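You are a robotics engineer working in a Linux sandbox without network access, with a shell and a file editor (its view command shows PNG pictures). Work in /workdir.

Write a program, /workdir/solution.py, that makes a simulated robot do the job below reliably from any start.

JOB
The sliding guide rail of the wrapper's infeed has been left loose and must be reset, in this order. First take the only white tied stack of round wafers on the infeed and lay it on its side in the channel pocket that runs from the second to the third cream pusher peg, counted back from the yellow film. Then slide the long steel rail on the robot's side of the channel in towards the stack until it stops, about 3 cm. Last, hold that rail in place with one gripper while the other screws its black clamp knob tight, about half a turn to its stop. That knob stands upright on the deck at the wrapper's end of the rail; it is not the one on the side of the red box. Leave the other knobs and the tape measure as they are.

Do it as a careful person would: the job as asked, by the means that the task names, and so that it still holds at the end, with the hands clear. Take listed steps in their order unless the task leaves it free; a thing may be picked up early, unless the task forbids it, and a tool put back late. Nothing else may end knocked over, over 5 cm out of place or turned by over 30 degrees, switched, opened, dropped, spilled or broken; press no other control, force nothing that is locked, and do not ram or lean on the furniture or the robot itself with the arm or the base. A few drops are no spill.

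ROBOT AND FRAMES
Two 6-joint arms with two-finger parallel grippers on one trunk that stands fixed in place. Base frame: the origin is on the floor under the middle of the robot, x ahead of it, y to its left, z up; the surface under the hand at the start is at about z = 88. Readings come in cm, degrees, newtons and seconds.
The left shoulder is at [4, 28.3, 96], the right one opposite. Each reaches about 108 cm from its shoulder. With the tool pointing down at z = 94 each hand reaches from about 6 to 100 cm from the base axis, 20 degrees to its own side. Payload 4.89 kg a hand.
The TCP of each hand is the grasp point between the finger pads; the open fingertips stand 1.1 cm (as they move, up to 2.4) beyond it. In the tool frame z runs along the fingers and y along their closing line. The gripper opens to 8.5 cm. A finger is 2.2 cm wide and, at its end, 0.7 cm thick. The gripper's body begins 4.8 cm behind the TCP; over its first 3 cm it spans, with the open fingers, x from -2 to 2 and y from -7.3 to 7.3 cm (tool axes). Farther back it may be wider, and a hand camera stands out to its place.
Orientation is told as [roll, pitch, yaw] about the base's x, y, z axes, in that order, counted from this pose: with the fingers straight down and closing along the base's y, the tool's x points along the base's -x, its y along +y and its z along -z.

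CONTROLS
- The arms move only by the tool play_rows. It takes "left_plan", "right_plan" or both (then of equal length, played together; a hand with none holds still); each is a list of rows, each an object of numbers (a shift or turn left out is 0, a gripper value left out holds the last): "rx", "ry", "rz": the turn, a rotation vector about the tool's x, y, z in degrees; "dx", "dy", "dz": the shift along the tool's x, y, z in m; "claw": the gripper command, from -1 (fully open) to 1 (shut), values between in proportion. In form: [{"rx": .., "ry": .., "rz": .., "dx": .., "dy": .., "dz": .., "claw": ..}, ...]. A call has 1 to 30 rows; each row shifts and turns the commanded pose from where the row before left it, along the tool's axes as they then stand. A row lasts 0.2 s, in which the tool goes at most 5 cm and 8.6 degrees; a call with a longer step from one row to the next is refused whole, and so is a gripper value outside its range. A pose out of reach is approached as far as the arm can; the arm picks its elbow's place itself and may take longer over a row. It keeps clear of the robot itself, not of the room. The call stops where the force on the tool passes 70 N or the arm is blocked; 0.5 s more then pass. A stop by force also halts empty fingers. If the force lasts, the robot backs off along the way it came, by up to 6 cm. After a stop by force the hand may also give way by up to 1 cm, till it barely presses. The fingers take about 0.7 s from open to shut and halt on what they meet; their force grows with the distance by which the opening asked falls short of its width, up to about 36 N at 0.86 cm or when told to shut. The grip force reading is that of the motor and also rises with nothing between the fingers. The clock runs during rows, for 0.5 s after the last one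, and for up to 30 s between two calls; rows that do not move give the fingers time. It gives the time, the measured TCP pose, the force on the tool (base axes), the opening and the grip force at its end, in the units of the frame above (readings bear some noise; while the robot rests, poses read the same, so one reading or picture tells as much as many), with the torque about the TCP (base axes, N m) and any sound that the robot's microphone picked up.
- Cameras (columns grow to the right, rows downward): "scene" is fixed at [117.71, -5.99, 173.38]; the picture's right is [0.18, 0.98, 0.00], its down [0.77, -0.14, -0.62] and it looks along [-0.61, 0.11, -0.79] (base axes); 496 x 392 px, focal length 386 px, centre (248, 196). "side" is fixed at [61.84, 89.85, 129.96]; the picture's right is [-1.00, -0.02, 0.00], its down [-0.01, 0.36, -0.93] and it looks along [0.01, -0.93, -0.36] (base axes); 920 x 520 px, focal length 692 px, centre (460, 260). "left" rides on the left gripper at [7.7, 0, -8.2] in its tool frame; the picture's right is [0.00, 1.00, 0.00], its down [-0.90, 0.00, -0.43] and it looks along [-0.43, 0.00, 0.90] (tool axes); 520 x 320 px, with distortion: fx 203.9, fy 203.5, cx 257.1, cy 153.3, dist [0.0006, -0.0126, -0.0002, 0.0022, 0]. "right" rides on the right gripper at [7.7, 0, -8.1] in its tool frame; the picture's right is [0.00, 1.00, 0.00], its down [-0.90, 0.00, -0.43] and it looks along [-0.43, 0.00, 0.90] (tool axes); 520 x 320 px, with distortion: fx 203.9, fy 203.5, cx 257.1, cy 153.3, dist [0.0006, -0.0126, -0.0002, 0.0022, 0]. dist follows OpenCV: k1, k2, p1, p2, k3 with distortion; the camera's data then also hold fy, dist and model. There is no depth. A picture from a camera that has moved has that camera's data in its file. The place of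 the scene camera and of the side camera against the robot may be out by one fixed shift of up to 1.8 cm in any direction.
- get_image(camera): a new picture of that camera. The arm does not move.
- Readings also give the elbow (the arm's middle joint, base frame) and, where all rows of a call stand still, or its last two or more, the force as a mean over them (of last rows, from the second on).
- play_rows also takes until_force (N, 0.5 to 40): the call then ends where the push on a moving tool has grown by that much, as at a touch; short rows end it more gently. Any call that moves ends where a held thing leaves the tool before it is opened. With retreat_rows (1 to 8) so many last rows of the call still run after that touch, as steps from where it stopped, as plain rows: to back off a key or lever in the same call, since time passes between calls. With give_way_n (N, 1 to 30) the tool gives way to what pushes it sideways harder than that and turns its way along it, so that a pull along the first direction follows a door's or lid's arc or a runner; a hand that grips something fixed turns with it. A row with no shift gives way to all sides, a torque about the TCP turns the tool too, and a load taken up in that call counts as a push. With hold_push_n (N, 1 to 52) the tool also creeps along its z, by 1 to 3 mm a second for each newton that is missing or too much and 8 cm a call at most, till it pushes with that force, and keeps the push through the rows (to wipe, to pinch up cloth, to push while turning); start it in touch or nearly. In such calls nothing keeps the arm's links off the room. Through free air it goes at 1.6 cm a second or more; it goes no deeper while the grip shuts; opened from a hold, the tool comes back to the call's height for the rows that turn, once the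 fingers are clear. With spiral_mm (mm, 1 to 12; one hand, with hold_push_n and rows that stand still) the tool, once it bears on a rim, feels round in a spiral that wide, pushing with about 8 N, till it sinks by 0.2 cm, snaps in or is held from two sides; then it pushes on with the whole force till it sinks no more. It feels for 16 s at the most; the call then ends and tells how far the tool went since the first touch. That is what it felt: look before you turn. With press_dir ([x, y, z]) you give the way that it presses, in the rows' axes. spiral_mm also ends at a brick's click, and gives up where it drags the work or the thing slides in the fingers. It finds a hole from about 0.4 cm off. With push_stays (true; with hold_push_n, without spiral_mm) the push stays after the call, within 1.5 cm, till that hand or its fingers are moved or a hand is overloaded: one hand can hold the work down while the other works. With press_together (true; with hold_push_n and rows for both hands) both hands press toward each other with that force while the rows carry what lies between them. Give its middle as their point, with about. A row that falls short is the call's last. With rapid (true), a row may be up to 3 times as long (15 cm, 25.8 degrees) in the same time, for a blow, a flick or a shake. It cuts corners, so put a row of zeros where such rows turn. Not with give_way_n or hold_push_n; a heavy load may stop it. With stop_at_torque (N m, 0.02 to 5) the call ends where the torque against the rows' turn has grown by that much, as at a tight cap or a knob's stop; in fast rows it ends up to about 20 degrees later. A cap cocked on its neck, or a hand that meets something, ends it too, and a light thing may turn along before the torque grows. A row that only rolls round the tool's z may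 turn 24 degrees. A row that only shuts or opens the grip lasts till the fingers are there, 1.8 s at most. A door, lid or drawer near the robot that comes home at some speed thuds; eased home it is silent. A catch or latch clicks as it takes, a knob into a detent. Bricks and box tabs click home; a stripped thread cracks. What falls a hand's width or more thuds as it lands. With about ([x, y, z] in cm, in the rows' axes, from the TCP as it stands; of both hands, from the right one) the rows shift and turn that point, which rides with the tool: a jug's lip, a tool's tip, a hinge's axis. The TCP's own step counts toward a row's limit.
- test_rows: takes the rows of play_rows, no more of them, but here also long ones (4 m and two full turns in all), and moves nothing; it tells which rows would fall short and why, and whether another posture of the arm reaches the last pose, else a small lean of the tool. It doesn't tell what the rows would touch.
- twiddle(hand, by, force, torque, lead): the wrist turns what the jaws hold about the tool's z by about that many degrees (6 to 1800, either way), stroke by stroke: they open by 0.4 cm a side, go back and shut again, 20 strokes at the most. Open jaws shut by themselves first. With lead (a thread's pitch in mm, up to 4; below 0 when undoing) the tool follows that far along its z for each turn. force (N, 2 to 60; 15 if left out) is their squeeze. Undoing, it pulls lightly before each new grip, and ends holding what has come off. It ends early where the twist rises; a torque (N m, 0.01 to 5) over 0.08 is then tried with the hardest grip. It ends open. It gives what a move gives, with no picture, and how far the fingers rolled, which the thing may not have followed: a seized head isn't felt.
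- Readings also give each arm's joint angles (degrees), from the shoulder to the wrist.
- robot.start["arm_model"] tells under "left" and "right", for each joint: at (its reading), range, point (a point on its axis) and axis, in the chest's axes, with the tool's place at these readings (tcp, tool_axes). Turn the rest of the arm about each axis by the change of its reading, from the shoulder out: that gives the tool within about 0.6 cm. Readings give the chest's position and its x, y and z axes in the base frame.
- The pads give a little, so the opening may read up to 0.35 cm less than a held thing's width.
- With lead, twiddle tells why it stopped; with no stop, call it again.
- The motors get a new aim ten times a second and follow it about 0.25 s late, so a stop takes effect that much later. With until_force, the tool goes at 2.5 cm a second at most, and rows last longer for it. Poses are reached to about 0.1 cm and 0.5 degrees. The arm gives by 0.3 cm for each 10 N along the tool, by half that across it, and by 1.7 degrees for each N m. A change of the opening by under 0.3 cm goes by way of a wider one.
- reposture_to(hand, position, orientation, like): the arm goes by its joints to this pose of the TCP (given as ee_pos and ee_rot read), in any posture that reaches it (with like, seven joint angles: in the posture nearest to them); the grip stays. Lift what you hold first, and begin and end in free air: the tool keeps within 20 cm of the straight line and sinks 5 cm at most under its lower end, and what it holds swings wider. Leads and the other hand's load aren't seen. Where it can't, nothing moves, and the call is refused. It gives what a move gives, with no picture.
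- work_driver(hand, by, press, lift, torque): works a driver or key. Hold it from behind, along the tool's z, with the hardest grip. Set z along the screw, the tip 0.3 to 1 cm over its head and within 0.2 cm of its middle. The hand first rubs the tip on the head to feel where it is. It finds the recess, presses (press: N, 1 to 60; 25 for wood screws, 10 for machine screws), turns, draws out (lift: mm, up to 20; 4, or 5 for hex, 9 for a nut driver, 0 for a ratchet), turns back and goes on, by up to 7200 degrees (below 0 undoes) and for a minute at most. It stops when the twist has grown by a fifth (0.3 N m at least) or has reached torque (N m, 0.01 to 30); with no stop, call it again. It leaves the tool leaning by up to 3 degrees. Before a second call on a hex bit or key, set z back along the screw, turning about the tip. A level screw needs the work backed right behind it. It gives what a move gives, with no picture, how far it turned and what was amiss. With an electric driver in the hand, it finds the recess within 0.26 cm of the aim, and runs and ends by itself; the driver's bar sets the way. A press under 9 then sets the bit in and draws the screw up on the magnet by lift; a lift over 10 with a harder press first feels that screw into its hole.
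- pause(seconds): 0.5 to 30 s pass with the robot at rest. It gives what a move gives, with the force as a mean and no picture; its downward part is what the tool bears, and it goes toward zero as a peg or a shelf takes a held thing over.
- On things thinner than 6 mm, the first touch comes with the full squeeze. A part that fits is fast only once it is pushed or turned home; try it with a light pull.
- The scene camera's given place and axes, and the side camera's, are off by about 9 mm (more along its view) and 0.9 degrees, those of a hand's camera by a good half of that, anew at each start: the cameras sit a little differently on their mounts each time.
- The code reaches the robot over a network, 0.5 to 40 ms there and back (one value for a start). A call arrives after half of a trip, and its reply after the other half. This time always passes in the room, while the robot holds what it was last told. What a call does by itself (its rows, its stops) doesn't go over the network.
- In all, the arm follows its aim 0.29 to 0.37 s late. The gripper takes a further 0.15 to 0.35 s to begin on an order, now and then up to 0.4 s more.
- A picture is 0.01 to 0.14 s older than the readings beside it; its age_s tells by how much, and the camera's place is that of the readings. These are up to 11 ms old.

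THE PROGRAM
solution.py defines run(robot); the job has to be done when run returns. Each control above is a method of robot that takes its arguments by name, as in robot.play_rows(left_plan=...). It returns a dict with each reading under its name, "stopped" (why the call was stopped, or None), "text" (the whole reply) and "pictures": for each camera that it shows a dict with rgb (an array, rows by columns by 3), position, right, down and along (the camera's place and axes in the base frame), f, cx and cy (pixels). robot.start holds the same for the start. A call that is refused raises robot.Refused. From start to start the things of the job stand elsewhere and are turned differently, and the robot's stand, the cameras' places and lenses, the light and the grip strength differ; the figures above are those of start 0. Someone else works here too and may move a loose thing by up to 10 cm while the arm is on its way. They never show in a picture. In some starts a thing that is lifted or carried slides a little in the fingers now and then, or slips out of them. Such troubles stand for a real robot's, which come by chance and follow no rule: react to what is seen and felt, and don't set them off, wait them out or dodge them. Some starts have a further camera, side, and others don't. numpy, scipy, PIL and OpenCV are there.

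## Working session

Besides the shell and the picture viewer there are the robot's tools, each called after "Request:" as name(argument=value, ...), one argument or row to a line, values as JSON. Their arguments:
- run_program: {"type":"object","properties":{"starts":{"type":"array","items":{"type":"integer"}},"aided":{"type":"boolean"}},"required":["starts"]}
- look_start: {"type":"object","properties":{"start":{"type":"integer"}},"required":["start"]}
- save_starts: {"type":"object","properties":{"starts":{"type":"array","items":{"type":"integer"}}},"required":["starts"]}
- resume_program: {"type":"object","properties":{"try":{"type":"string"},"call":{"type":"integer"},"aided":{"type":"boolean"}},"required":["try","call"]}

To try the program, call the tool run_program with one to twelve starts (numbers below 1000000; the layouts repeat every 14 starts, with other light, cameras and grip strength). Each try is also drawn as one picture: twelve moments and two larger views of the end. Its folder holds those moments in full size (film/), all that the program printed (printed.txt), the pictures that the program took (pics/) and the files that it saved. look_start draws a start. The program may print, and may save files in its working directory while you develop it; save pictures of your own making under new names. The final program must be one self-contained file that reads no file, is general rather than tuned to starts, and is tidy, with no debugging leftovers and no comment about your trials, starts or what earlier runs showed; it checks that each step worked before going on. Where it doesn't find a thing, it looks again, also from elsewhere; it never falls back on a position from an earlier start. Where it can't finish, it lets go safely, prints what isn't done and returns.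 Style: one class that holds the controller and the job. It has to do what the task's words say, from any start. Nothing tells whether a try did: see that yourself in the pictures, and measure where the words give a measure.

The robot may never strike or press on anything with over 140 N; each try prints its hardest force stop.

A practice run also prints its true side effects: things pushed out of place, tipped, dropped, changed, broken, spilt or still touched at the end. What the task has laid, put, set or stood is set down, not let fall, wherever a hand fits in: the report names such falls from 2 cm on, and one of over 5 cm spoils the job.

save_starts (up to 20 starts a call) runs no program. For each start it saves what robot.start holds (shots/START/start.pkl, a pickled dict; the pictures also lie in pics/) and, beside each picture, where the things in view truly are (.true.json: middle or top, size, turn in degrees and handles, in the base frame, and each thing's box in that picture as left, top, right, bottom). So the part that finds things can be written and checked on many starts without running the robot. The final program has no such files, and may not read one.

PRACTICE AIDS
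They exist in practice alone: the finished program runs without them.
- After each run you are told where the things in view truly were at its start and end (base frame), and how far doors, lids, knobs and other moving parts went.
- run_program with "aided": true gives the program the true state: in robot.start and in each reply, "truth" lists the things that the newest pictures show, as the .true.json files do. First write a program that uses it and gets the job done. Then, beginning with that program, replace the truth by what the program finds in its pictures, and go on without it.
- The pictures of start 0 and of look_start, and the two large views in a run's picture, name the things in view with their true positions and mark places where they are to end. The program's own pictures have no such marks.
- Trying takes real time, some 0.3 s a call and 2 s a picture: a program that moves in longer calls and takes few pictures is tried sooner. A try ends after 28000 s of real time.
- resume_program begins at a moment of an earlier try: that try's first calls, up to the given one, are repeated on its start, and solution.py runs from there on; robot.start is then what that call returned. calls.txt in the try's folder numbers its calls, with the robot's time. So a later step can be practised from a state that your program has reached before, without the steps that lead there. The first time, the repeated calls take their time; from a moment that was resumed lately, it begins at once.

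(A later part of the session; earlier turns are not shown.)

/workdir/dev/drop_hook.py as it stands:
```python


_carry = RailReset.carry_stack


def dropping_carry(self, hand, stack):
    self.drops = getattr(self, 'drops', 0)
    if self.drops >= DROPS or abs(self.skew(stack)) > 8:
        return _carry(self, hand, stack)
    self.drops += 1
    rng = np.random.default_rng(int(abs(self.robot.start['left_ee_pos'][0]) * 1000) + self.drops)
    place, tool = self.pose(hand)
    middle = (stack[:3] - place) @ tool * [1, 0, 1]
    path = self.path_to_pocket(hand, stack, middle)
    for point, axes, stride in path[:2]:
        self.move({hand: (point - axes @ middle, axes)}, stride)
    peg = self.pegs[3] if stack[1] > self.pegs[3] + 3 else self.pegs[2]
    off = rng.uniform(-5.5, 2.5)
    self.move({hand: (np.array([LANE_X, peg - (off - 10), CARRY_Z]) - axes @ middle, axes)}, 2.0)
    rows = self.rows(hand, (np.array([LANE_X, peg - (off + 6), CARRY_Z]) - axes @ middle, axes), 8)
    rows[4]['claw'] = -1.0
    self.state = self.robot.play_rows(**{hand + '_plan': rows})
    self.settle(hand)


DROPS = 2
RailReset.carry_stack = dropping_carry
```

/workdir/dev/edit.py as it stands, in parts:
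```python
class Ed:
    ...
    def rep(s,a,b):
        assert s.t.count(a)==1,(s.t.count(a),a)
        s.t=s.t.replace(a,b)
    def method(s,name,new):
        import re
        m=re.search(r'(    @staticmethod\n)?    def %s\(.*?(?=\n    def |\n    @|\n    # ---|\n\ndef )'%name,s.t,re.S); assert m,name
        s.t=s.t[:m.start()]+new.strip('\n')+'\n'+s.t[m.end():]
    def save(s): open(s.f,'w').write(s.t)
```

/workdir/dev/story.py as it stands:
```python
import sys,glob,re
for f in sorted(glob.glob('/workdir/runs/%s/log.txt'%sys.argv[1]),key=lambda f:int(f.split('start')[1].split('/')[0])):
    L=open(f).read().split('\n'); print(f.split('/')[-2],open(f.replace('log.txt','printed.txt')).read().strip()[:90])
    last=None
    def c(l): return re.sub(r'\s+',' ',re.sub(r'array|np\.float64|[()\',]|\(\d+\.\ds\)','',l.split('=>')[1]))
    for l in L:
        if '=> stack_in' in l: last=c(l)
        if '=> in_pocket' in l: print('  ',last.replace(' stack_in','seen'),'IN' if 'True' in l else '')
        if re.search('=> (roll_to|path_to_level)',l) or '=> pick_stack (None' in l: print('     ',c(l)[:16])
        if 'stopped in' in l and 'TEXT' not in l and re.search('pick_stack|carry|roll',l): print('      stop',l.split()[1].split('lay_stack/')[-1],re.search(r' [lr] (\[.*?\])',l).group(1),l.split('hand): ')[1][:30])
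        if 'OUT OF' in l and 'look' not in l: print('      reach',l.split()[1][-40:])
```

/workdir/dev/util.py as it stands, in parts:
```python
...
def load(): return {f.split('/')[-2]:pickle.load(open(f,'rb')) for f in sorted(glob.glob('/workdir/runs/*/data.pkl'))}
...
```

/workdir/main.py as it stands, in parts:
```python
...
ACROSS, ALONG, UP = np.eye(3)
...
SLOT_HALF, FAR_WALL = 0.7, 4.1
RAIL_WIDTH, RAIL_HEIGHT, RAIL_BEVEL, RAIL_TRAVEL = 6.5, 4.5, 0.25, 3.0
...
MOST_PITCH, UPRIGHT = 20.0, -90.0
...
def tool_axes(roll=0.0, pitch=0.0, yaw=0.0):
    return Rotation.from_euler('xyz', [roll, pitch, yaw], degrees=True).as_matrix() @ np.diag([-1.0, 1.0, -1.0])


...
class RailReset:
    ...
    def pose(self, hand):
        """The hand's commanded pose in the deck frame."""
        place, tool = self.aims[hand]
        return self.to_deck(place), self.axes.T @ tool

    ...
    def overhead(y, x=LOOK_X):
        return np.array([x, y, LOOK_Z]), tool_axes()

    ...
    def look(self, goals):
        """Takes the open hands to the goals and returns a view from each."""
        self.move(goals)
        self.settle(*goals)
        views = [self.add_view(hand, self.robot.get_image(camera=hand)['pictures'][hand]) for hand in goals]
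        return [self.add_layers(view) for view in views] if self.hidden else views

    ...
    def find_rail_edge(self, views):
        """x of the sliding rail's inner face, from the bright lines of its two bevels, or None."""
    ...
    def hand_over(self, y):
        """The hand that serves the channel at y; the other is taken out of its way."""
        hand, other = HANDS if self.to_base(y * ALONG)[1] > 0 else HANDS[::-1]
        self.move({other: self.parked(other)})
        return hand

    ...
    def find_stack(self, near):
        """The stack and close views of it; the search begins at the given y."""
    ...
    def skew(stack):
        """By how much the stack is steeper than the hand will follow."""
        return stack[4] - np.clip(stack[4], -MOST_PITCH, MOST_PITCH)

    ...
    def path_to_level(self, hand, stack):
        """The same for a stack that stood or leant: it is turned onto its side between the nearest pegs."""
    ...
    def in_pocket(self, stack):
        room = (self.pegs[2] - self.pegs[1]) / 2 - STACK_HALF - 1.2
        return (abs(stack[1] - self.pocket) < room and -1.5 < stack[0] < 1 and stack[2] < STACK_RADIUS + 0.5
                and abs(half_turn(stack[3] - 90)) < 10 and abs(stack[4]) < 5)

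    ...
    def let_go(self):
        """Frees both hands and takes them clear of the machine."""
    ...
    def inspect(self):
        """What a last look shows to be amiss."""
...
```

```bash
cd /workdir && grep -n "path_to_level" runs/011_start30/log.txt; awk '/path_to_level/{f=1} f{print; n++} n>60{exit}' runs/011_start30/log.txt | cut -c1-330; ls runs/011_start30 runs/011_start30/film
```

```text
127:   => path_to_level  (0.0s)
   => path_to_level  (0.0s)
 164.0 lay_stack/dropping_carry/carry_stack/move {} r [84.83, -11.27, 96.61] [0.1, -20.1, 0.1] F[-0.7, -0.5, -0.3] T[0.01, 0.0, 0.0] w7.43 g31.9  
 167.1 lay_stack/dropping_carry/carry_stack/move {} r [83.72, -13.57, 96.59] [0.0, -20.3, -89.9] F[0.0, 0.0, -0.3] T[-0.01, -0.01, -0.02] w7.43 g31.6  
 169.7 lay_stack/dropping_carry/carry_stack/move {} r [83.36, -15.52, 95.02] [6.0, 44.8, -91.2] F[-0.2, 0.6, -0.4] T[-0.02, -0.03, -0.02] w7.43 g31.8 stopped in row 10 (right hand): the arm was blocked; the commanded pose is now the measured one 
       TEXT clock: 169.7 | left_ee_pos: [56.77, 33.95, 106.72] | left_ee_rot: [-0.3, -0.1, -0.2] | left_contact_force: [-0.4, 0.0, 0.0] | left_wrist_torque: [-0.01, -0.01, 0.01] | left_grip_width: 8.51 | left_gripper_force: 0.1 | left_joint angles: [-6.3, 1.5, 0.0, 99.6, 101.1, 89.7, -6.4] | left_elbow: [7.02, 41.3, 138.63] | ri
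 170.7 lay_stack/dropping_carry/carry_stack/move/settle {'seconds': 0.5} l [56.77, 33.96, 106.72] [-0.3, -0.1, -0.2] F[-0.3, 0.0, 0.1] T[0.0, -0.02, -0.01] w8.51 g0.0 r [83.36, -15.52, 95.02] [6.0, 44.8, -91.2] F[1.1, -0.1, -0.6] T[-0.04, 0.0, -0.01] w7.43 g31.5  
 172.9 lay_stack/set_down/feel/move {'until_force': 5.0} r [83.44, -15.42, 92.58] [6.3, 45.0, -90.9] F[0.0, 0.3, -0.3] T[0.01, 0.01, 0.04] w7.41 g30.7 stopped in row 8 (right hand): the force on the tool changed by as much as was asked; the commanded pose now lies on the row's line, as far along as the tool got 
       TEXT clock: 172.9 | left_ee_pos: [56.74, 33.99, 106.73] | left_ee_rot: [-0.3, -0.1, -0.1] | left_contact_force: [0.8, 0.1, -0.6] | left_wrist_torque: [-0.01, -0.01, 0.04] | left_grip_width: 8.51 | left_gripper_force: 0.1 | left_joint angles: [-6.3, 1.4, 0.0, 99.7, 101.1, 89.7, -6.5] | left_elbow: [7.19, 41.44, 138.41] | r
 173.9 lay_stack/set_down/feel/move/settle {'seconds': 0.5} l [56.74, 33.99, 106.73] [-0.3, -0.1, -0.1] F[0.3, -0.1, -0.8] T[0.01, -0.03, -0.01] w8.51 g0.1 r [83.43, -15.43, 92.61] [6.3, 45.1, -90.9] F[-0.1, -0.5, -0.6] T[-0.02, -0.02, 0.02] w7.41 g30.9  
 175.2 lay_stack/set_down/release/grip {} r [83.54, -15.43, 92.64] [6.5, 45.1, -90.8] F[3.6, 0.5, 0.1] T[0.01, -0.04, -0.04] w8.12 g0.0  
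 176.3 lay_stack/set_down/release/draw_back/shift/move {} r [82.77, -16.12, 93.55] [5.2, 45.5, -91.2] F[0.7, -0.3, 0.8] T[0.0, 0.05, 0.02] w8.22 g0.0 stopped in row 4 (right hand): the arm was blocked (forearm on something outside); the commanded pose is now the measured one 
       TEXT clock: 176.3 | left_ee_pos: [56.77, 33.97, 106.71] | left_ee_rot: [-0.3, -0.1, -0.2] | left_contact_force: [-0.4, -0.5, -0.1] | left_wrist_torque: [0.04, -0.02, 0.0] | left_grip_width: 8.51 | left_gripper_force: 0.0 | left_joint angles: [-6.2, 1.5, 0.0, 99.6, 101.1, 89.7, -6.4] | left_elbow: [7.36, 41.14, 138.59] | r
 177.3 set_down/release/draw_back/shift/move/settle {'seconds': 0.5} l [56.71, 34.04, 106.75] [-0.3, -0.1, -0.1] F[-0.2, -0.4, -0.3] T[0.03, -0.03, 0.01] w8.51 g0.0 r [82.79, -16.13, 93.57] [5.3, 45.5, -91.1] F[1.6, -0.9, 1.3] T[0.0, 0.02, 0.0] w8.22 g0.0  
 178.8 lay_stack/set_down/release/draw_back/grip {} r [82.77, -16.08, 93.55] [5.2, 45.5, -91.0] F[1.3, 0.2, 2.0] T[0.01, 0.1, -0.03] w8.57 g0.1  
 179.9 lay_stack/set_down/release/draw_back/settle {'seconds': 0.5} l [56.7, 34.02, 106.76] [-0.3, -0.1, -0.1] F[-0.1, -0.7, 0.4] T[0.01, -0.02, 0.01] w8.51 g0.1 r [82.76, -16.08, 93.54] [5.1, 45.5, -91.0] F[2.3, -0.5, 2.7] T[0.01, 0.09, 0.03] w8.57 g0.1  
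 180.8 lay_stack/shift/move {} r [82.37, -15.69, 94.28] [4.3, 45.5, -91.5] F[0.5, -2.0, 3.3] T[0.05, 0.18, 0.07] w8.52 g0.2 stopped in row 3 (right hand): the arm was blocked; the commanded pose is now the measured one 
       TEXT clock: 180.8 | left_ee_pos: [56.74, 33.91, 106.8] | left_ee_rot: [-0.3, -0.1, -0.2] | left_contact_force: [0.3, -0.5, 0.8] | left_wrist_torque: [0.03, 0.0, 0.01] | left_grip_width: 8.51 | left_gripper_force: 0.1 | left_joint angles: [-6.3, 1.4, 0.0, 99.6, 101.1, 89.7, -6.4] | left_elbow: [7.08, 41.87, 138.37] | right
 181.8 lay_stack/shift/move/settle {'seconds': 0.5} l [56.73, 33.98, 106.75] [-0.3, -0.1, -0.2] F[-0.1, -0.8, 0.0] T[-0.01, -0.01, -0.03] w8.51 g0.1 r [82.37, -15.65, 94.28] [4.1, 45.5, -91.6] F[0.4, -0.5, 2.6] T[-0.01, 0.08, -0.01] w8.52 g0.1  
 182.7 lay_stack/find_stack/hand_over/move {} l [56.73, 33.98, 106.75] [-0.3, -0.1, -0.2] F[0.0, 0.1, -0.6] T[-0.03, 0.02, -0.01] w8.51 g0.0  
 183.6 lay_stack/find_stack/look/move {} r [82.17, -15.4, 94.3] [4.6, 44.6, -89.1] F[1.0, 0.7, 2.7] T[0.02, 0.05, -0.03] w8.52 g0.4 stopped in row 2 (right hand): the arm was blocked (forearm on something outside); the commanded pose is now the measured one 
       TEXT clock: 183.6 | left_ee_pos: [56.74, 34.01, 106.74] | left_ee_rot: [-0.3, -0.1, -0.1] | left_contact_force: [-0.9, -0.7, 0.1] | left_wrist_torque: [0.04, 0.02, 0.0] | left_grip_width: 8.51 | left_gripper_force: 0.2 | left_joint angles: [-6.3, 1.4, 0.0, 99.6, 101.1, 89.7, -6.4] | left_elbow: [6.9, 41.36, 138.92] | righ
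 184.6 lay_stack/find_stack/look/move/settle {'seconds': 0.5} l [56.72, 34.0, 106.76] [-0.3, -0.1, -0.2] F[-1.0, -0.3, 0.3] T[0.0, 0.03, 0.02] w8.51 g0.1 r [82.14, -15.39, 94.26] [4.3, 44.6, -89.3] F[0.1, -0.6, 4.0] T[0.01, 0.11, 0.02] w8.58 g0.9  
 185.7 lay_stack/find_stack/look/settle {'seconds': 0.5} l [56.72, 34.0, 106.76] [-0.3, -0.1, -0.2] F[0.1, -0.5, 0.1] T[0.0, 0.01, 0.01] w8.51 g0.0 r [82.14, -15.39, 94.26] [4.2, 44.6, -89.3] F[0.5, 0.0, 3.5] T[0.01, 0.15, 0.05] w8.58 g1.0  
   => stack_in (array([ -1.8 , -15.7 ,   4.76, -89.  ,  -4.75]), 1.09, 'TRUE', (array([ -1.63, -13.8 ,   3.7 ]), 85.0, 61)) (2.4s)
 189.0 lay_stack/find_stack/look_closely/hand_over/move {} l [56.72, 34.0, 106.76] [-0.3, -0.1, -0.2] F[0.3, -0.7, -0.1] T[0.01, -0.02, -0.01] w8.51 g0.0  
 189.8 lay_stack/find_stack/look_closely/move {} r [81.95, -15.23, 94.27] [4.5, 43.8, -87.3] F[1.8, -0.6, 3.1] T[-0.02, 0.06, 0.0] w8.54 g0.4 stopped in row 2 (right hand): the arm was blocked (forearm on something outside); the commanded pose is now the measured one 
       TEXT clock: 189.8 | left_ee_pos: [56.72, 34.0, 106.76] | left_ee_rot: [-0.3, -0.1, -0.2] | left_contact_force: [0.1, 0.3, -0.1] | left_wrist_torque: [0.04, 0.02, 0.02] | left_grip_width: 8.51 | left_gripper_force: 0.1 | left_joint angles: [-6.3, 1.4, 0.0, 99.6, 101.1, 89.7, -6.4] | left_elbow: [6.9, 41.36, 138.92] | right
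 190.9 lay_stack/find_stack/look_closely/move/settle {'seconds': 0.5} l [56.71, 34.01, 106.76] [-0.3, -0.1, -0.1] F[0.2, -0.3, 0.0] T[0.02, 0.02, -0.01] w8.51 g0.2 r [81.9, -15.21, 94.23] [4.1, 43.8, -87.4] F[0.5, -1.0, 3.1] T[-0.01, 0.16, -0.03] w8.57 g0.8  
 191.8 lay_stack/find_stack/look_closely/look/move {} r [81.77, -15.12, 94.27] [4.4, 43.2, -85.8] F[0.6, -1.6, 2.3] T[-0.02, 0.02, 0.05] w8.57 g0.5 stopped in row 2 (right hand): the arm was blocked (forearm on something outside); the commanded pose is now the measured one 
       TEXT clock: 191.8 | left_ee_pos: [56.73, 34.0, 106.75] | left_ee_rot: [-0.3, -0.1, -0.2] | left_contact_force: [0.0, -0.5, -0.2] | left_wrist_torque: [0.04, -0.01, 0.0] | left_grip_width: 8.51 | left_gripper_force: 0.0 | left_joint angles: [-6.3, 1.4, 0.0, 99.6, 101.1, 89.7, -6.4] | left_elbow: [6.9, 41.36, 138.92] | righ
 192.8 lay_stack/find_stack/look_closely/look/move/settle {'seconds': 0.5} l [56.72, 34.0, 106.75] [-0.3, -0.1, -0.1] F[-0.3, 0.1, -0.5] T[0.01, 0.01, 0.02] w8.51 g0.2 r [81.77, -15.11, 94.27] [4.4, 43.2, -85.8] F[0.8, -0.6, 2.6] T[0.02, 0.09, 0.0] w8.53 g0.1  
 193.8 lay_stack/find_stack/look_closely/look/settle {'seconds': 0.5} l [56.72, 34.0, 106.75] [-0.3, -0.1, -0.1] F[-0.6, -0.5, 0.1] T[0.03, 0.01, -0.05] w8.51 g0.1 r [81.77, -15.11, 94.27] [4.4, 43.2, -85.8] F[1.1, -0.1, 2.3] T[-0.02, 0.05, 0.01] w8.53 g0.2  
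 194.8 lay_stack/find_stack/look_closely/look/move {} r [81.63, -14.85, 94.39] [5.7, 41.8, -81.5] F[-0.6, -0.1, 0.0] T[0.03, 0.05, 0.01] w8.53 g0.0 stopped in row 3 (right hand): the arm was blocked; the commanded pose is now the measured one 
       TEXT clock: 194.8 | left_ee_pos: [56.74, 33.99, 106.75] | left_ee_rot: [-0.3, -0.1, -0.2] | left_contact_force: [-0.5, -1.1, -0.2] | left_wrist_torque: [0.01, 0.01, 0.02] | left_grip_width: 8.51 | left_gripper_force: 0.1 | left_joint angles: [-6.3, 1.4, 0.0, 99.6, 101.1, 89.7, -6.4] | left_elbow: [6.9, 41.36, 138.92] | ri
 195.8 lay_stack/find_stack/look_closely/look/move/settle {'seconds': 0.5} l [56.72, 33.99, 106.76] [-0.3, -0.1, -0.1] F[0.0, -0.6, 0.8] T[-0.03, -0.01, 0.01] w8.51 g0.1 r [81.61, -14.85, 94.37] [5.7, 41.8, -81.6] F[1.2, 0.5, 1.3] T[-0.01, 0.05, -0.03] w8.53 g0.1  
 196.8 lay_stack/find_stack/look_closely/look/settle {'seconds': 0.5} l [56.72, 33.99, 106.75] [-0.3, -0.1, -0.1] F[0.9, -0.1, 0.4] T[-0.03, 0.0, 0.03] w8.51 g0.0 r [81.61, -14.84, 94.37] [5.6, 41.8, -81.6] F[0.9, -0.1, 1.8] T[0.01, 0.03, 0.0] w8.53 g0.4  
   => stack_in (array([ -2.  , -13.65,   3.7 , -91.  ,   0.  ]), 1.02, 'TRUE', (array([ -2.13, -13.5 ,   3.7 ]), 87.0, 60)) (3.0s)
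   => in_pocket False (0.0s)
   => plan_grasp (array([-0. , -0. , -0.6]), array([-18.,   0., -91.]), 7.9) (2.0s)
lay_stack/pick_stack/reachable every row is in reach
 202.8 lay_stack/pick_stack/move {} r [81.82, -14.8, 94.52] [4.6, 40.5, -82.2] F[0.1, -0.4, 0.6] T[0.01, 0.02, 0.0] w8.53 g0.1 stopped in row 2 (right hand): the arm was blocked; the commanded pose is now the measured one 
       TEXT clock: 202.8 | left_ee_pos: [56.73, 34.0, 106.75] | left_ee_rot: [-0.3, -0.1, -0.1] | left_contact_force: [0.3, 0.3, -0.4] | left_wrist_torque: [-0.04, 0.0, -0.02] | left_grip_width: 8.51 | left_gripper_force: 0.1 | left_joint angles: [-6.3, 1.4, 0.0, 99.7, 101.1, 89.7, -6.5] | left_elbow: [6.9, 41.36, 138.92] | righ
 203.8 lay_stack/pick_stack/move/settle {'seconds': 0.5} l [56.73, 34.0, 106.75] [-0.3, -0.1, -0.1] F[1.1, 0.1, -0.3] T[-0.01, -0.04, 0.0] w8.51 g0.1 r [81.81, -14.78, 94.52] [4.6, 40.5, -82.2] F[-0.3, 0.2, 0.2] T[-0.02, -0.02, 0.0] w8.53 g0.1  
 205.7 lay_stack/pick_stack/look/move {} r [84.62, -14.0, 98.88] [-13.2, 10.3, -90.6] F[-0.2, 0.6, 1.0] T[0.01, 0.04, 0.02] w8.53 g0.0  OUT OF REACH
 206.7 lay_stack/pick_stack/look/move/settle {'seconds': 0.5} l [56.72, 33.95, 106.76] [-0.3, -0.1, -0.1] F[-0.4, -0.2, -0.3] T[0.02, -0.01, 0.01] w8.51 g0.0 r [84.6, -14.01, 98.92] [-13.2, 10.4, -90.6] F[-0.1, 0.1, 0.5] T[0.03, -0.02, 0.0] w8.53 g0.2  
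 207.7 lay_stack/pick_stack/look/settle {'seconds': 0.5} l [56.72, 33.95, 106.76] [-0.3, -0.1, -0.1] F[-0.1, 0.7, 0.2] T[-0.01, 0.01, 0.0] w8.51 g0.1 r [84.6, -14.01, 98.92] [-13.2, 10.4, -90.6] F[0.2, -1.2, -1.1] T[-0.01, 0.02, -0.03] w8.53 g0.0  
   => plan_grasp (array([-1. , -0.1, -0.7]), array([-18. ,   0. , -92.5]), 8.5) (2.0s)
 211.3 lay_stack/pick_stack/grip {} r [84.6, -14.01, 98.92] [-13.2, 10.4, -90.6] F[-0.3, -0.7, -0.4] T[0.01, 0.01, 0.0] w8.53 g0.1  
 212.2 lay_stack/pick_stack/move {} r [84.5, -14.06, 98.93] [-13.4, 9.9, -90.7] F[0.6, -0.2, -0.4] T[0.0, 0.0, -0.02] w8.53 g0.1  OUT OF REACH
 213.2 lay_stack/pick_stack/move/settle {'seconds': 0.5} l [56.72, 33.95, 106.76] [-0.3, -0.1, -0.1] F[-0.3, -0.9, -0.9] T[0.02, -0.01, 0.0] w8.51 g0.0 r [84.49, -14.07, 98.91] [-13.4, 9.9, -90.7] F[0.2, 0.3, 0.0] T[0.02, 0.01, -0.04] w8.53 g0.1  
 214.7 lay_stack/pick_stack/approach/feel/move {'until_force': 5.0} r [84.05, -14.35, 97.35] [-14.8, 6.3, -91.4] F[0.2, 0.2, 0.4] T[-0.02, -0.01, -0.01] w8.53 g0.0  OUT OF REACH
 215.7 pick_stack/approach/feel/move/settle {'seconds': 0.5} l [56.72, 33.95, 106.76] [-0.3, -0.1, -0.1] F[-0.1, 0.6, -0.1] T[0.01, 0.0, 0.0] w8.51 g0.1 r [84.05, -14.35, 97.37] [-14.8, 6.4, -91.4] F[0.5, -0.2, -0.1] T[0.01, -0.01, -0.01] w8.53 g0.0  
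 216.6 lay_stack/pick_stack/release/grip {} r [84.05, -14.35, 97.37] [-14.8, 6.4, -91.4] F[0.3, 1.0, -0.1] T[0.01, 0.0, 0.04] w8.53 g0.0  
 217.4 pick_stack/release/draw_back/shift/move {} r [83.98, -14.45, 98.01] [-14.7, 6.4, -91.4] F[0.1, 0.3, -0.3] T[0.01, -0.03, 0.01] w8.53 g0.1  OUT OF REACH
 218.4 pick_stack/release/draw_back/shift/move/settle {'seconds': 0.5} l [56.72, 33.95, 106.76] [-0.3, -0.1, -0.2] F[0.3, -0.6, 0.2] T[0.0, -0.02, 0.01] w8.51 g0.1 r [83.97, -14.45, 97.99] [-14.7, 6.4, -91.4] F[0.1, -0.1, 0.4] T[-0.02, 0.03, 0.01] w8.53 g0.0  
 219.3 lay_stack/pick_stack/release/draw_back/grip {} r [83.97, -14.45, 98.0] [-14.7, 6.4, -91.4] F[0.5, -0.6, 0.5] T[-0.02, 0.02, 0.0] w8.53 g0.1  
 220.3 lay_stack/pick_stack/release/draw_back/settle {'seconds': 0.5} l [56.72, 33.95, 106.76] [-0.3, -0.1, -0.1] F[-0.6, 0.1, -0.2] T[0.0, -0.01, -0.02] w8.51 g0.1 r [83.97, -14.46, 98.0] [-14.7, 6.4, -91.4] F[-0.2, 0.4, 0.2] T[0.03, -0.02, -0.04] w8.53 g0.0  
 223.4 lay_stack/pick_stack/roll_to_slot/move {} r [76.11, -13.53, 102.9] [-0.3, -0.1, -0.1] F[0.1, 0.6, -0.2] T[0.0, 0.03, 0.0] w8.53 g0.1  
 224.8 lay_stack/pick_stack/roll_to_slot/grip {} r [76.11, -13.52, 102.92] [-0.3, -0.1, -0.1] F[0.5, 0.0, 0.3] T[0.0, -0.01, 0.02] w4.53 g0.1  
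 228.7 pick_stack/roll_to_slot/feel/move {'until_force': 5.0} r [76.02, -13.55, 94.98] [-0.3, -0.1, -0.1] F[-0.3, 0.3, 0.4] T[0.01, 0.0, -0.03] w4.53 g0.0  
 231.0 pick_stack/roll_to_slot/feel/move {'until_force': 10.0} r [80.01, -13.55, 94.91] [-0.3, -0.1, -0.1] F[0.5, -0.2, 0.1] T[0.0, -0.01, 0.03] w4.53 g0.2  
runs/011_start30:
calls.txt
data2.pkl
film
film.png
log.txt
pics
printed.txt
solution.py

runs/011_start30/film:
00_0s.png
01_25s.png
02_44s.png
03_69s.png
04_85s.png
05_114s.png
06_134s.png
07_167s.png
08_196s.png
09_244s.png
10_287s.png
11_348s.png
```

View /workdir/runs/011_start30/film/08_196s.png

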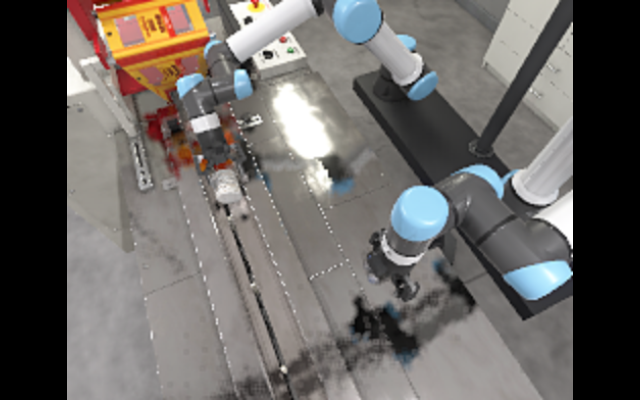

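View /workdir/start0/pics/000_scene.png

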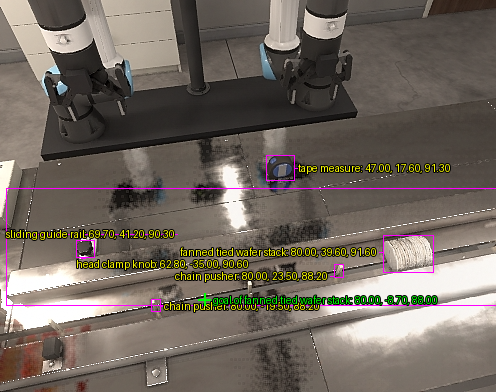

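```bash
cd /workdir && python dev/story.py '011*'; for s in 27 29 31 39; do echo == $s; grep -A7 "=> path_to_level" runs/011_start$s/log.txt | grep -v TEXT | grep -v settle | cut -c1-200; done
```

```text
011_start27 Done.
   seen [ -0.02 29.57 3.7 -89.75 0. ] 0.99 TRUE [ 0.11 29.6 3.6 ] -90.0 2 2.3s 
   seen [ -2.42 6.71 3.14 0. -90. ] 1.07 TRUE [-2.89 6.1 3.9 ] -89.0 81 2.2s 
       pick_stack None
   seen [ -2.33 6.41 2.86 0. -90. ] 1.1 TRUE [-2.79 6. 3.9 ] -90.0 81 2.0s 
       path_to_level 0
   seen [ -1. 3.9 3.14 0. -90. ] 1.01 TRUE [-0.79 3.9 3.9 ] -7.0 81 3.2s 
       path_to_level 0
   seen [ -1. 4.35 3.7 -81.25 0. ] 1.06 TRUE [-0.79 3.9 3.7 ] -81.0 180 3.2s 
   seen [ -3.75 -7.4 6.32 -91.5 -2.25] 1.02 TRUE [-3.49 -7.7 5.9 ] -88.0 171 3.1s 
   seen [ 0.1 -19.22 3.7 -90. 0. ] 0.88 TRUE [ 0.11 -19.3 3.6 ] -90.0 171 2.0s IN
   seen [ 0.33 -19.3 3.7 -91.5 0. ] 0.99 TRUE [ 0.11 -19.3 3.6 ] -90.0 171 2.8s IN
011_start29 Done.
   seen [-1.55 36.78 3.7 46.5 0. ] 1.11 TRUE [-1.5 36.8 3.8] -134.0 0 2.4s 
   seen [ -3.23 32.21 3.67 0. -90. ] 1.09 TRUE [-3.2 32.21 4.5 ] 112.0 91 2.1s 
       path_to_level 0
   seen [ -1.25 35.55 3.7 -83.5 0. ] 0.91 TRUE [-1.3 35.5 3.7] 99.0 75 3.1s 
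   seen [-3.15 26.4 4.76 82.5 22. ] 0.99 TRUE [-3.21 26.51 5. ] 81.0 100 3.0s 
   seen [ 0.05 -9.05 3.7 -90.75 0. ] 1.05 TRUE [ 0.02 -8.8 3.6 ] 90.0 119 3.0s IN
   seen [ 0.08 -9.05 3.7 -90.25 0. ] 1.15 TRUE [ 0.02 -8.8 3.6 ] 90.0 119 2.3s IN
011_start30 Done.
   seen [-0.4 35.8 3.7 -5.25 0. ] 0.94 TRUE [-0.23 35.9 3.7 ] -4.0 0 2.1s 
   seen [ -3.32 20.97 5.26 -91. -17.5 ] 0.84 TRUE [-3.23 21. 5.3 ] -95.0 25 2.7s 
   seen [ -0.02 -11.14 2.89 0. -90. ] 0.81 TRUE [ -0.83 -11.5 3.9 ] -129.0 81 3.3s 
       path_to_level 0
      stop dropping_carry/carry_stack/move [83.36, -15.52, 95.02] the arm was blocked; the comma
   seen [ -2. -13.65 3.7 -91. 0. ] 1.02 TRUE [ -2.13 -13.5 3.7 ] 87.0 60 3.0s 
      stop pick_stack/move [81.82, -14.8, 94.52] the arm was blocked; the comma
      reach lay_stack/pick_stack/move
      reach lay_stack/pick_stack/approach/feel/move
      reach pick_stack/release/draw_back/shift/move
       roll_to_slot No
       pick_stack None
   seen [ 0.1 -13.43 3.7 -90.25 0. ] 1.08 TRUE [ 0.17 -13.5 3.6 ] 90.0 44 3.0s IN
   seen [ 0.13 -13.4 3.7 -90.25 0. ] 1.12 TRUE [ 0.17 -13.5 3.6 ] 90.0 44 2.2s IN
011_start31 Done.
   seen [ -1.1 37.78 3.7 -88.25 0. ] 1.02 TRUE [-1.26 37.8 3.7 ] 93.0 0 3.3s 
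   seen [ -3.22 14.21 3.77 0. -90. ] 1.12 TRUE [-3.2 14.31 4.5 ] -96.0 91 2.0s 
       path_to_level 0
   seen [ -0.42 14. 3.7 -81.5 0. ] 1.03 TRUE [-0.4 14. 3.7] 98.0 93 3.3s 
      stop dropping_carry/move [83.7, 14.81, 97.57] the held thing left the tool; 
   seen [ 0.05 14.57 3.7 -90.5 0. ] 1.09 TRUE [ 0.1 14.8 3.6] 90.0 132 3.3s 
   seen [ 0.03 -8.67 3.7 -90.5 0. ] 1.0 TRUE [ 0.16 -8.7 3.6 ] 90.0 141 2.7s IN
   seen [ 0.23 -8.7 3.7 -89.75 0. ] 1.14 TRUE [ 0.16 -8.7 3.6 ] 90.0 141 2.3s IN
011_start39 Done.
   seen [-1.52 33.55 3.7 81.25 0. ] 0.92 TRUE [-1.44 33.71 3.7 ] -99.0 0 3.3s 
   seen [ -2.15 13.26 2.96 0. -90. ] 1.04 TRUE [-2.81 12.81 3.9 ] -112.0 81 2.2s 
       path_to_level 0
   seen [ -0.82 9.13 3.7 -82. 0. ] 1.08 TRUE [-0.92 8.8 3.7 ] -81.0 75 3.3s 
   seen [-3.75 -0.55 6.01 82. 23.5 ] 0.86 TRUE [-3.36 -0.79 5.3 ] -101.0 57 3.2s 
      reach lay_stack/pick_stack/move
   seen [ -0.05 -14.25 3.7 -88.75 0. ] 1.09 TRUE [ -0. -14.1 3.6] -90.0 30 3.0s IN
   seen [ 0.03 -14.1 3.7 -90. 0. ] 1.1 TRUE [ -0. -14.1 3.6] -90.0 30 2.1s IN
== 27
   => path_to_level  (0.0s)
 150.5 lay_stack/dropping_carry/carry_stack/move {} l [72.34, 6.27, 96.83] [0.5, -20.1, -0.5] F[0.4, 0.3, -0.7] T[0.04, 0.01, 0.0] w7.40 g25.2  
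 154.1 lay_stack/dropping_carry/carry_stack/move {} l [73.69, 2.56, 96.77] [0.0, -20.3, 90.0] F[-1.9, 1.4, 2.2] T[-0.05, 0.07, -0.01] w7.57 g30.2  
 156.8 lay_stack/dropping_carry/carry_stack/move {} l [73.45, 4.98, 95.71] [-9.6, 54.9, 88.3] F[-1.5, -3.5, 13.4] T[-0.07, -0.34, -0.09] w7.43 g27.6  
 157.8 lay_stack/set_down/feel/move {'until_force': 5.0} l [73.52, 5.03, 95.66] [-8.5, 54.9, 89.2] F[-0.5, -0.6, -0.6] T[-0.03, -0.06, 0.01] w7.43 g26.7 stopped in row 2 (left hand): the force on the 
 160.6 lay_stack/set_down/release/grip {} l [73.42, 5.07, 95.7] [-8.0, 54.8, 89.6] F[1.4, 0.3, 0.2] T[0.0, 0.02, 0.01] w8.25 g0.0  
--
   => path_to_level  (0.0s)
 203.2 lay_stack/dropping_carry/carry_stack/move {} l [73.68, 4.08, 97.15] [0.0, -20.0, 0.0] F[0.3, -1.0, -1.0] T[-0.01, 0.03, 0.0] w7.42 g30.4  
 206.2 lay_stack/dropping_carry/carry_stack/move {} l [73.8, 2.6, 97.03] [-0.1, -20.3, 89.9] F[-0.3, 1.4, -1.0] T[-0.02, -0.02, -0.01] w7.42 g30.5  
 208.8 lay_stack/dropping_carry/carry_stack/move {} l [73.54, 5.05, 95.39] [-8.4, 54.8, 89.7] F[0.2, 1.1, -0.8] T[0.03, -0.05, 0.03] w7.42 g30.8  
 210.3 lay_stack/set_down/feel/move {'until_force': 5.0} l [73.47, 5.08, 94.22] [-8.4, 54.7, 89.7] F[0.0, 0.2, -1.1] T[0.04, -0.01, -0.03] w7.40 g30.2 stopped in row 5 (left hand): the force on the to
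 212.6 lay_stack/set_down/release/grip {} l [73.46, 5.1, 94.24] [-8.4, 54.8, 89.7] F[0.5, 0.0, 0.9] T[0.01, 0.01, 0.0] w8.21 g0.1  
== 29
   => path_to_level  (0.0s)
 118.1 lay_stack/dropping_carry/carry_stack/move {} l [81.85, 32.37, 96.92] [-0.3, -20.2, 0.2] F[-0.3, 0.4, -1.2] T[0.01, 0.01, -0.02] w7.40 g23.8  
 121.2 lay_stack/dropping_carry/carry_stack/move {} l [83.72, 34.05, 97.0] [-0.2, -20.0, 90.0] F[-0.6, -0.3, -0.7] T[0.0, -0.02, 0.0] w7.40 g23.7  
 124.0 lay_stack/dropping_carry/carry_stack/move {} l [83.47, 36.46, 95.24] [-8.3, 55.0, 89.9] F[0.4, 0.3, -0.8] T[0.03, 0.03, 0.02] w7.40 g23.7  
 126.1 lay_stack/set_down/feel/move {'until_force': 5.0} l [83.47, 36.49, 92.81] [-8.3, 55.1, 89.9] F[0.2, -0.4, -0.6] T[0.02, -0.01, -0.01] w7.40 g23.8 stopped in row 8 (left hand): the force on the 
 128.4 lay_stack/set_down/release/grip {} l [83.53, 36.49, 92.84] [-8.5, 55.1, 89.7] F[3.0, -0.8, -1.0] T[-0.02, -0.04, 0.01] w8.20 g0.0  
== 31
   => path_to_level  (0.0s)
 113.5 lay_stack/dropping_carry/carry_stack/move {} l [81.74, 14.1, 97.3] [0.2, -20.0, 0.0] F[-0.4, 0.2, -1.6] T[-0.01, 0.01, 0.01] w7.41 g27.3  
 116.6 lay_stack/dropping_carry/carry_stack/move {} l [83.76, 12.55, 97.26] [0.1, -20.2, 90.2] F[-0.3, -0.5, -0.7] T[0.04, -0.04, -0.03] w7.41 g28.2  
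 119.3 lay_stack/dropping_carry/carry_stack/move {} l [83.55, 14.93, 95.49] [-8.0, 55.1, 89.9] F[-0.6, 1.1, -0.7] T[0.03, 0.03, 0.0] w7.41 g27.6  
 121.2 lay_stack/set_down/feel/move {'until_force': 5.0} l [83.53, 14.98, 93.13] [-8.0, 55.0, 89.9] F[0.8, 0.3, -1.2] T[0.01, 0.02, -0.04] w7.38 g27.3 stopped in row 7 (left hand): the force on the to
 123.6 lay_stack/set_down/release/grip {} l [83.52, 15.0, 93.21] [-8.1, 55.1, 89.9] F[-0.2, 0.3, -0.2] T[0.03, -0.03, 0.01] w8.21 g0.1  
== 39
   => path_to_level  (0.0s)
 115.6 lay_stack/dropping_carry/carry_stack/move {} l [72.29, 13.19, 96.67] [-0.2, -20.2, 0.4] F[-0.2, 0.0, -1.1] T[0.01, -0.01, 0.02] w7.40 g20.1  
 118.8 lay_stack/dropping_carry/carry_stack/move {} l [73.71, 7.72, 96.7] [0.0, -19.7, 90.2] F[0.2, 0.0, -2.1] T[0.03, -0.01, 0.0] w7.40 g20.9  
 121.6 lay_stack/dropping_carry/carry_stack/move {} l [73.38, 10.11, 95.03] [-8.1, 55.3, 90.1] F[0.2, 1.6, -1.3] T[0.01, -0.02, -0.01] w7.40 g20.0  
 123.7 lay_stack/set_down/feel/move {'until_force': 5.0} l [73.35, 10.19, 92.31] [-8.1, 55.4, 90.1] F[-0.4, 0.5, 0.8] T[0.03, 0.08, 0.0] w7.40 g20.1 stopped in row 8 (left hand): the force on the tool
 126.4 lay_stack/set_down/release/grip {} l [73.61, 10.14, 92.34] [-8.0, 55.2, 90.2] F[10.0, -2.4, -0.8] T[0.0, -0.02, -0.01] w7.95 g0.0  
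```

```bash
cd /workdir && python - <<'E'
import json,glob
for s in range(14):
    T={}
    for f in glob.glob('shots/%d/**/*.true.json'%s,recursive=True):
        d=json.load(open(f))
        d=d if isinstance(d,list) else d.get('things',d)
        for t in d: T[t['name']]=t
    g=lambda n: T.get(n,{}).get('centre') or T.get(n,{}).get('top')
    st=T.get('fanned tied wafer stack',{})
    print(s,'knob',g('head clamp knob'),'stack',g('fanned tied wafer stack'),st.get('yaw'),'tape',g('tape measure'))
E
```

```text
0 knob [62.8, -35.0, 90.6] stack [80.0, 39.6, 91.6] -90.0 tape [47.0, 17.6, 91.3]
1 knob [67.8, -35.0, 90.6] stack [83.4, 36.8, 91.8] -134.0 tape [69.6, 35.0, 91.4]
2 knob [67.8, -40.0, 90.6] stack [84.6, 35.9, 91.7] -4.0 tape [52.0, 26.5, 91.3]
3 knob [67.8, -35.0, 90.6] stack [83.6, 37.8, 91.7] 93.0 tape [45.4, 35.0, 91.3]
4 knob [62.8, -40.0, 90.6] stack [78.1, 24.0, 91.7] 9.0 tape [47.0, 20.7, 91.3]
5 knob [62.8, -45.0, 90.6] stack [79.5, 19.4, 91.7] 0.0 tape [47.0, 14.3, 91.3]
6 knob [62.8, -40.0, 90.6] stack [80.0, 34.6, 91.6] -90.0 tape [35.5, 30.2, 91.3]
7 knob [57.8, -40.0, 90.6] stack [75.0, 34.6, 91.6] -90.0 tape [42.0, 24.3, 91.3]
8 knob [62.8, -35.0, 90.6] stack [79.1, 33.6, 91.7] -71.0 tape [41.5, 35.0, 91.3]
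9 knob [62.8, -40.0, 90.6] stack [78.7, 24.4, 91.7] -175.0 tape [47.0, 24.8, 91.3]
10 knob [62.8, -40.0, 90.6] stack [78.5, 12.0, 91.7] 57.0 tape [32.3, 29.7, 91.3]
11 knob [57.8, -40.0, 90.6] stack [73.4, 33.7, 91.7] -99.0 tape [42.0, 47.9, 91.3]
12 knob [57.8, -45.0, 90.6] stack [73.2, 19.4, 91.7] 99.0 tape [35.6, 24.4, 91.3]
13 knob [57.8, -45.0, 90.6] stack [75.0, 29.6, 91.6] -90.0 tape [31.8, 24.5, 91.3]
```

```bash
cd /workdir && cat dev/edit.py && python - <<'E'
import sys; sys.path.insert(0,'dev')
from edit import Ed
e=Ed()
e.method('path_to_level','''    def path_to_level(self, hand, stack):
        """The same for a stack that stood or leant: it is turned onto its side between the nearest pegs.

        Over the pocket the wrist leans only a little towards the film, which overhangs the channel.
        """
        side = 1 if (hand == 'left' if stack[4] == UPRIGHT else stack[3] > 0) else -1
        gaps = (self.pegs[1:-1] + self.pegs[2:]) / 2
        y = gaps[abs(gaps - stack[1]).argmin()]
        y, most_lean = (y + 3, 32) if side < 0 and y < self.pegs[2] else (y, 55)
        picked = self.pose(hand)[1]
        turned = Rotation.from_euler('z', side * 90 - stack[3], degrees=True).as_matrix() @ picked
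        level = tool_axes(-side * 8, np.clip(-self.skew(stack), -25, most_lean), side * 90)
        free = (self.rail_edge + FAR_WALL) / 2 + 0.3, y, stack[2] + 3
        return (stack[:3] + 3 * UP, picked, 1.0), (free, turned, 1.0), (free, level, 1.0)
''')
e.method('inspect','''    def inspect(self):
        """The steps that a last look does not show to have held."""
        hand = self.hand_over(self.pocket)
        edge = self.find_rail_edge([self.look({hand: self.overhead(self.pocket + offset)})[0] for offset in (0, 6)])
        held = (self.in_pocket(self.find_stack(self.pocket)[0]),
                edge is not None and edge > self.rail_edge + RAIL_TRAVEL - 0.6)
        return [step for step, seen in zip(JOB, held) if not seen]
''')
e.rep('''        to_do = ['lay the stack in its pocket', 'slide the rail in', 'tighten the knob']
''','''        to_do = list(JOB)
''')
e.rep('''            print('; '.join(self.inspect()) or 'Done.')
        except (RuntimeError, self.robot.Refused) as trouble:
            print('Stopped: %s. Not done: %s.' % (trouble, ', '.join(to_do)))
        self.let_go()
''','''            to_do = self.inspect()
        except (RuntimeError, self.robot.Refused) as trouble:
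            print('Stopped: %s.' % trouble)
        try:
            self.let_go()
        except self.robot.Refused as trouble:
            print('Stopped: %s.' % trouble)
            to_do.append('taking the hands clear')
        print('Not done: %s.' % ', '.join(to_do) if to_do else 'Done.')
''')
e.rep('''HANDS = ('left', 'right')
''','''JOB = ('laying the stack in its pocket', 'sliding the rail in', 'tightening the knob', 'the last check')
HANDS = ('left', 'right')
''')
e.save()
E
tail -32 main.py; cat main.py dev/hooks.py dev/drop_hook.py > solution.py; python -c "import solution"
```

```text
class Ed:
    def __init__(s,f='/workdir/main.py'): s.f=f; s.t=open(f).read()
    def rep(s,a,b):
        assert s.t.count(a)==1,(s.t.count(a),a)
        s.t=s.t.replace(a,b)
    def method(s,name,new):
        import re
        m=re.search(r'(    @staticmethod\n)?    def %s\(.*?(?=\n    def |\n    @|\n    # ---|\n\ndef )'%name,s.t,re.S); assert m,name
        s.t=s.t[:m.start()]+new.strip('\n')+'\n'+s.t[m.end():]
    def save(s): open(s.f,'w').write(s.t)
        """The steps that a last look does not show to have held."""
        hand = self.hand_over(self.pocket)
        edge = self.find_rail_edge([self.look({hand: self.overhead(self.pocket + offset)})[0] for offset in (0, 6)])
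        held = (self.in_pocket(self.find_stack(self.pocket)[0]),
                edge is not None and edge > self.rail_edge + RAIL_TRAVEL - 0.6)
        return [step for step, seen in zip(JOB, held) if not seen]

    def run(self):
        to_do = list(JOB)
        try:
            near = self.survey()
            knob = self.find_knob()
            self.lay_stack(near)
            to_do.pop(0)
            self.slide_rail()
            to_do.pop(0)
            self.tighten_knob(knob)
            to_do.pop(0)
            self.release('left')
            to_do = self.inspect()
        except (RuntimeError, self.robot.Refused) as trouble:
            print('Stopped: %s.' % trouble)
        try:
            self.let_go()
        except self.robot.Refused as trouble:
            print('Stopped: %s.' % trouble)
            to_do.append('taking the hands clear')
        print('Not done: %s.' % ', '.join(to_do) if to_do else 'Done.')


def run(robot):
    RailReset(robot).run()
```

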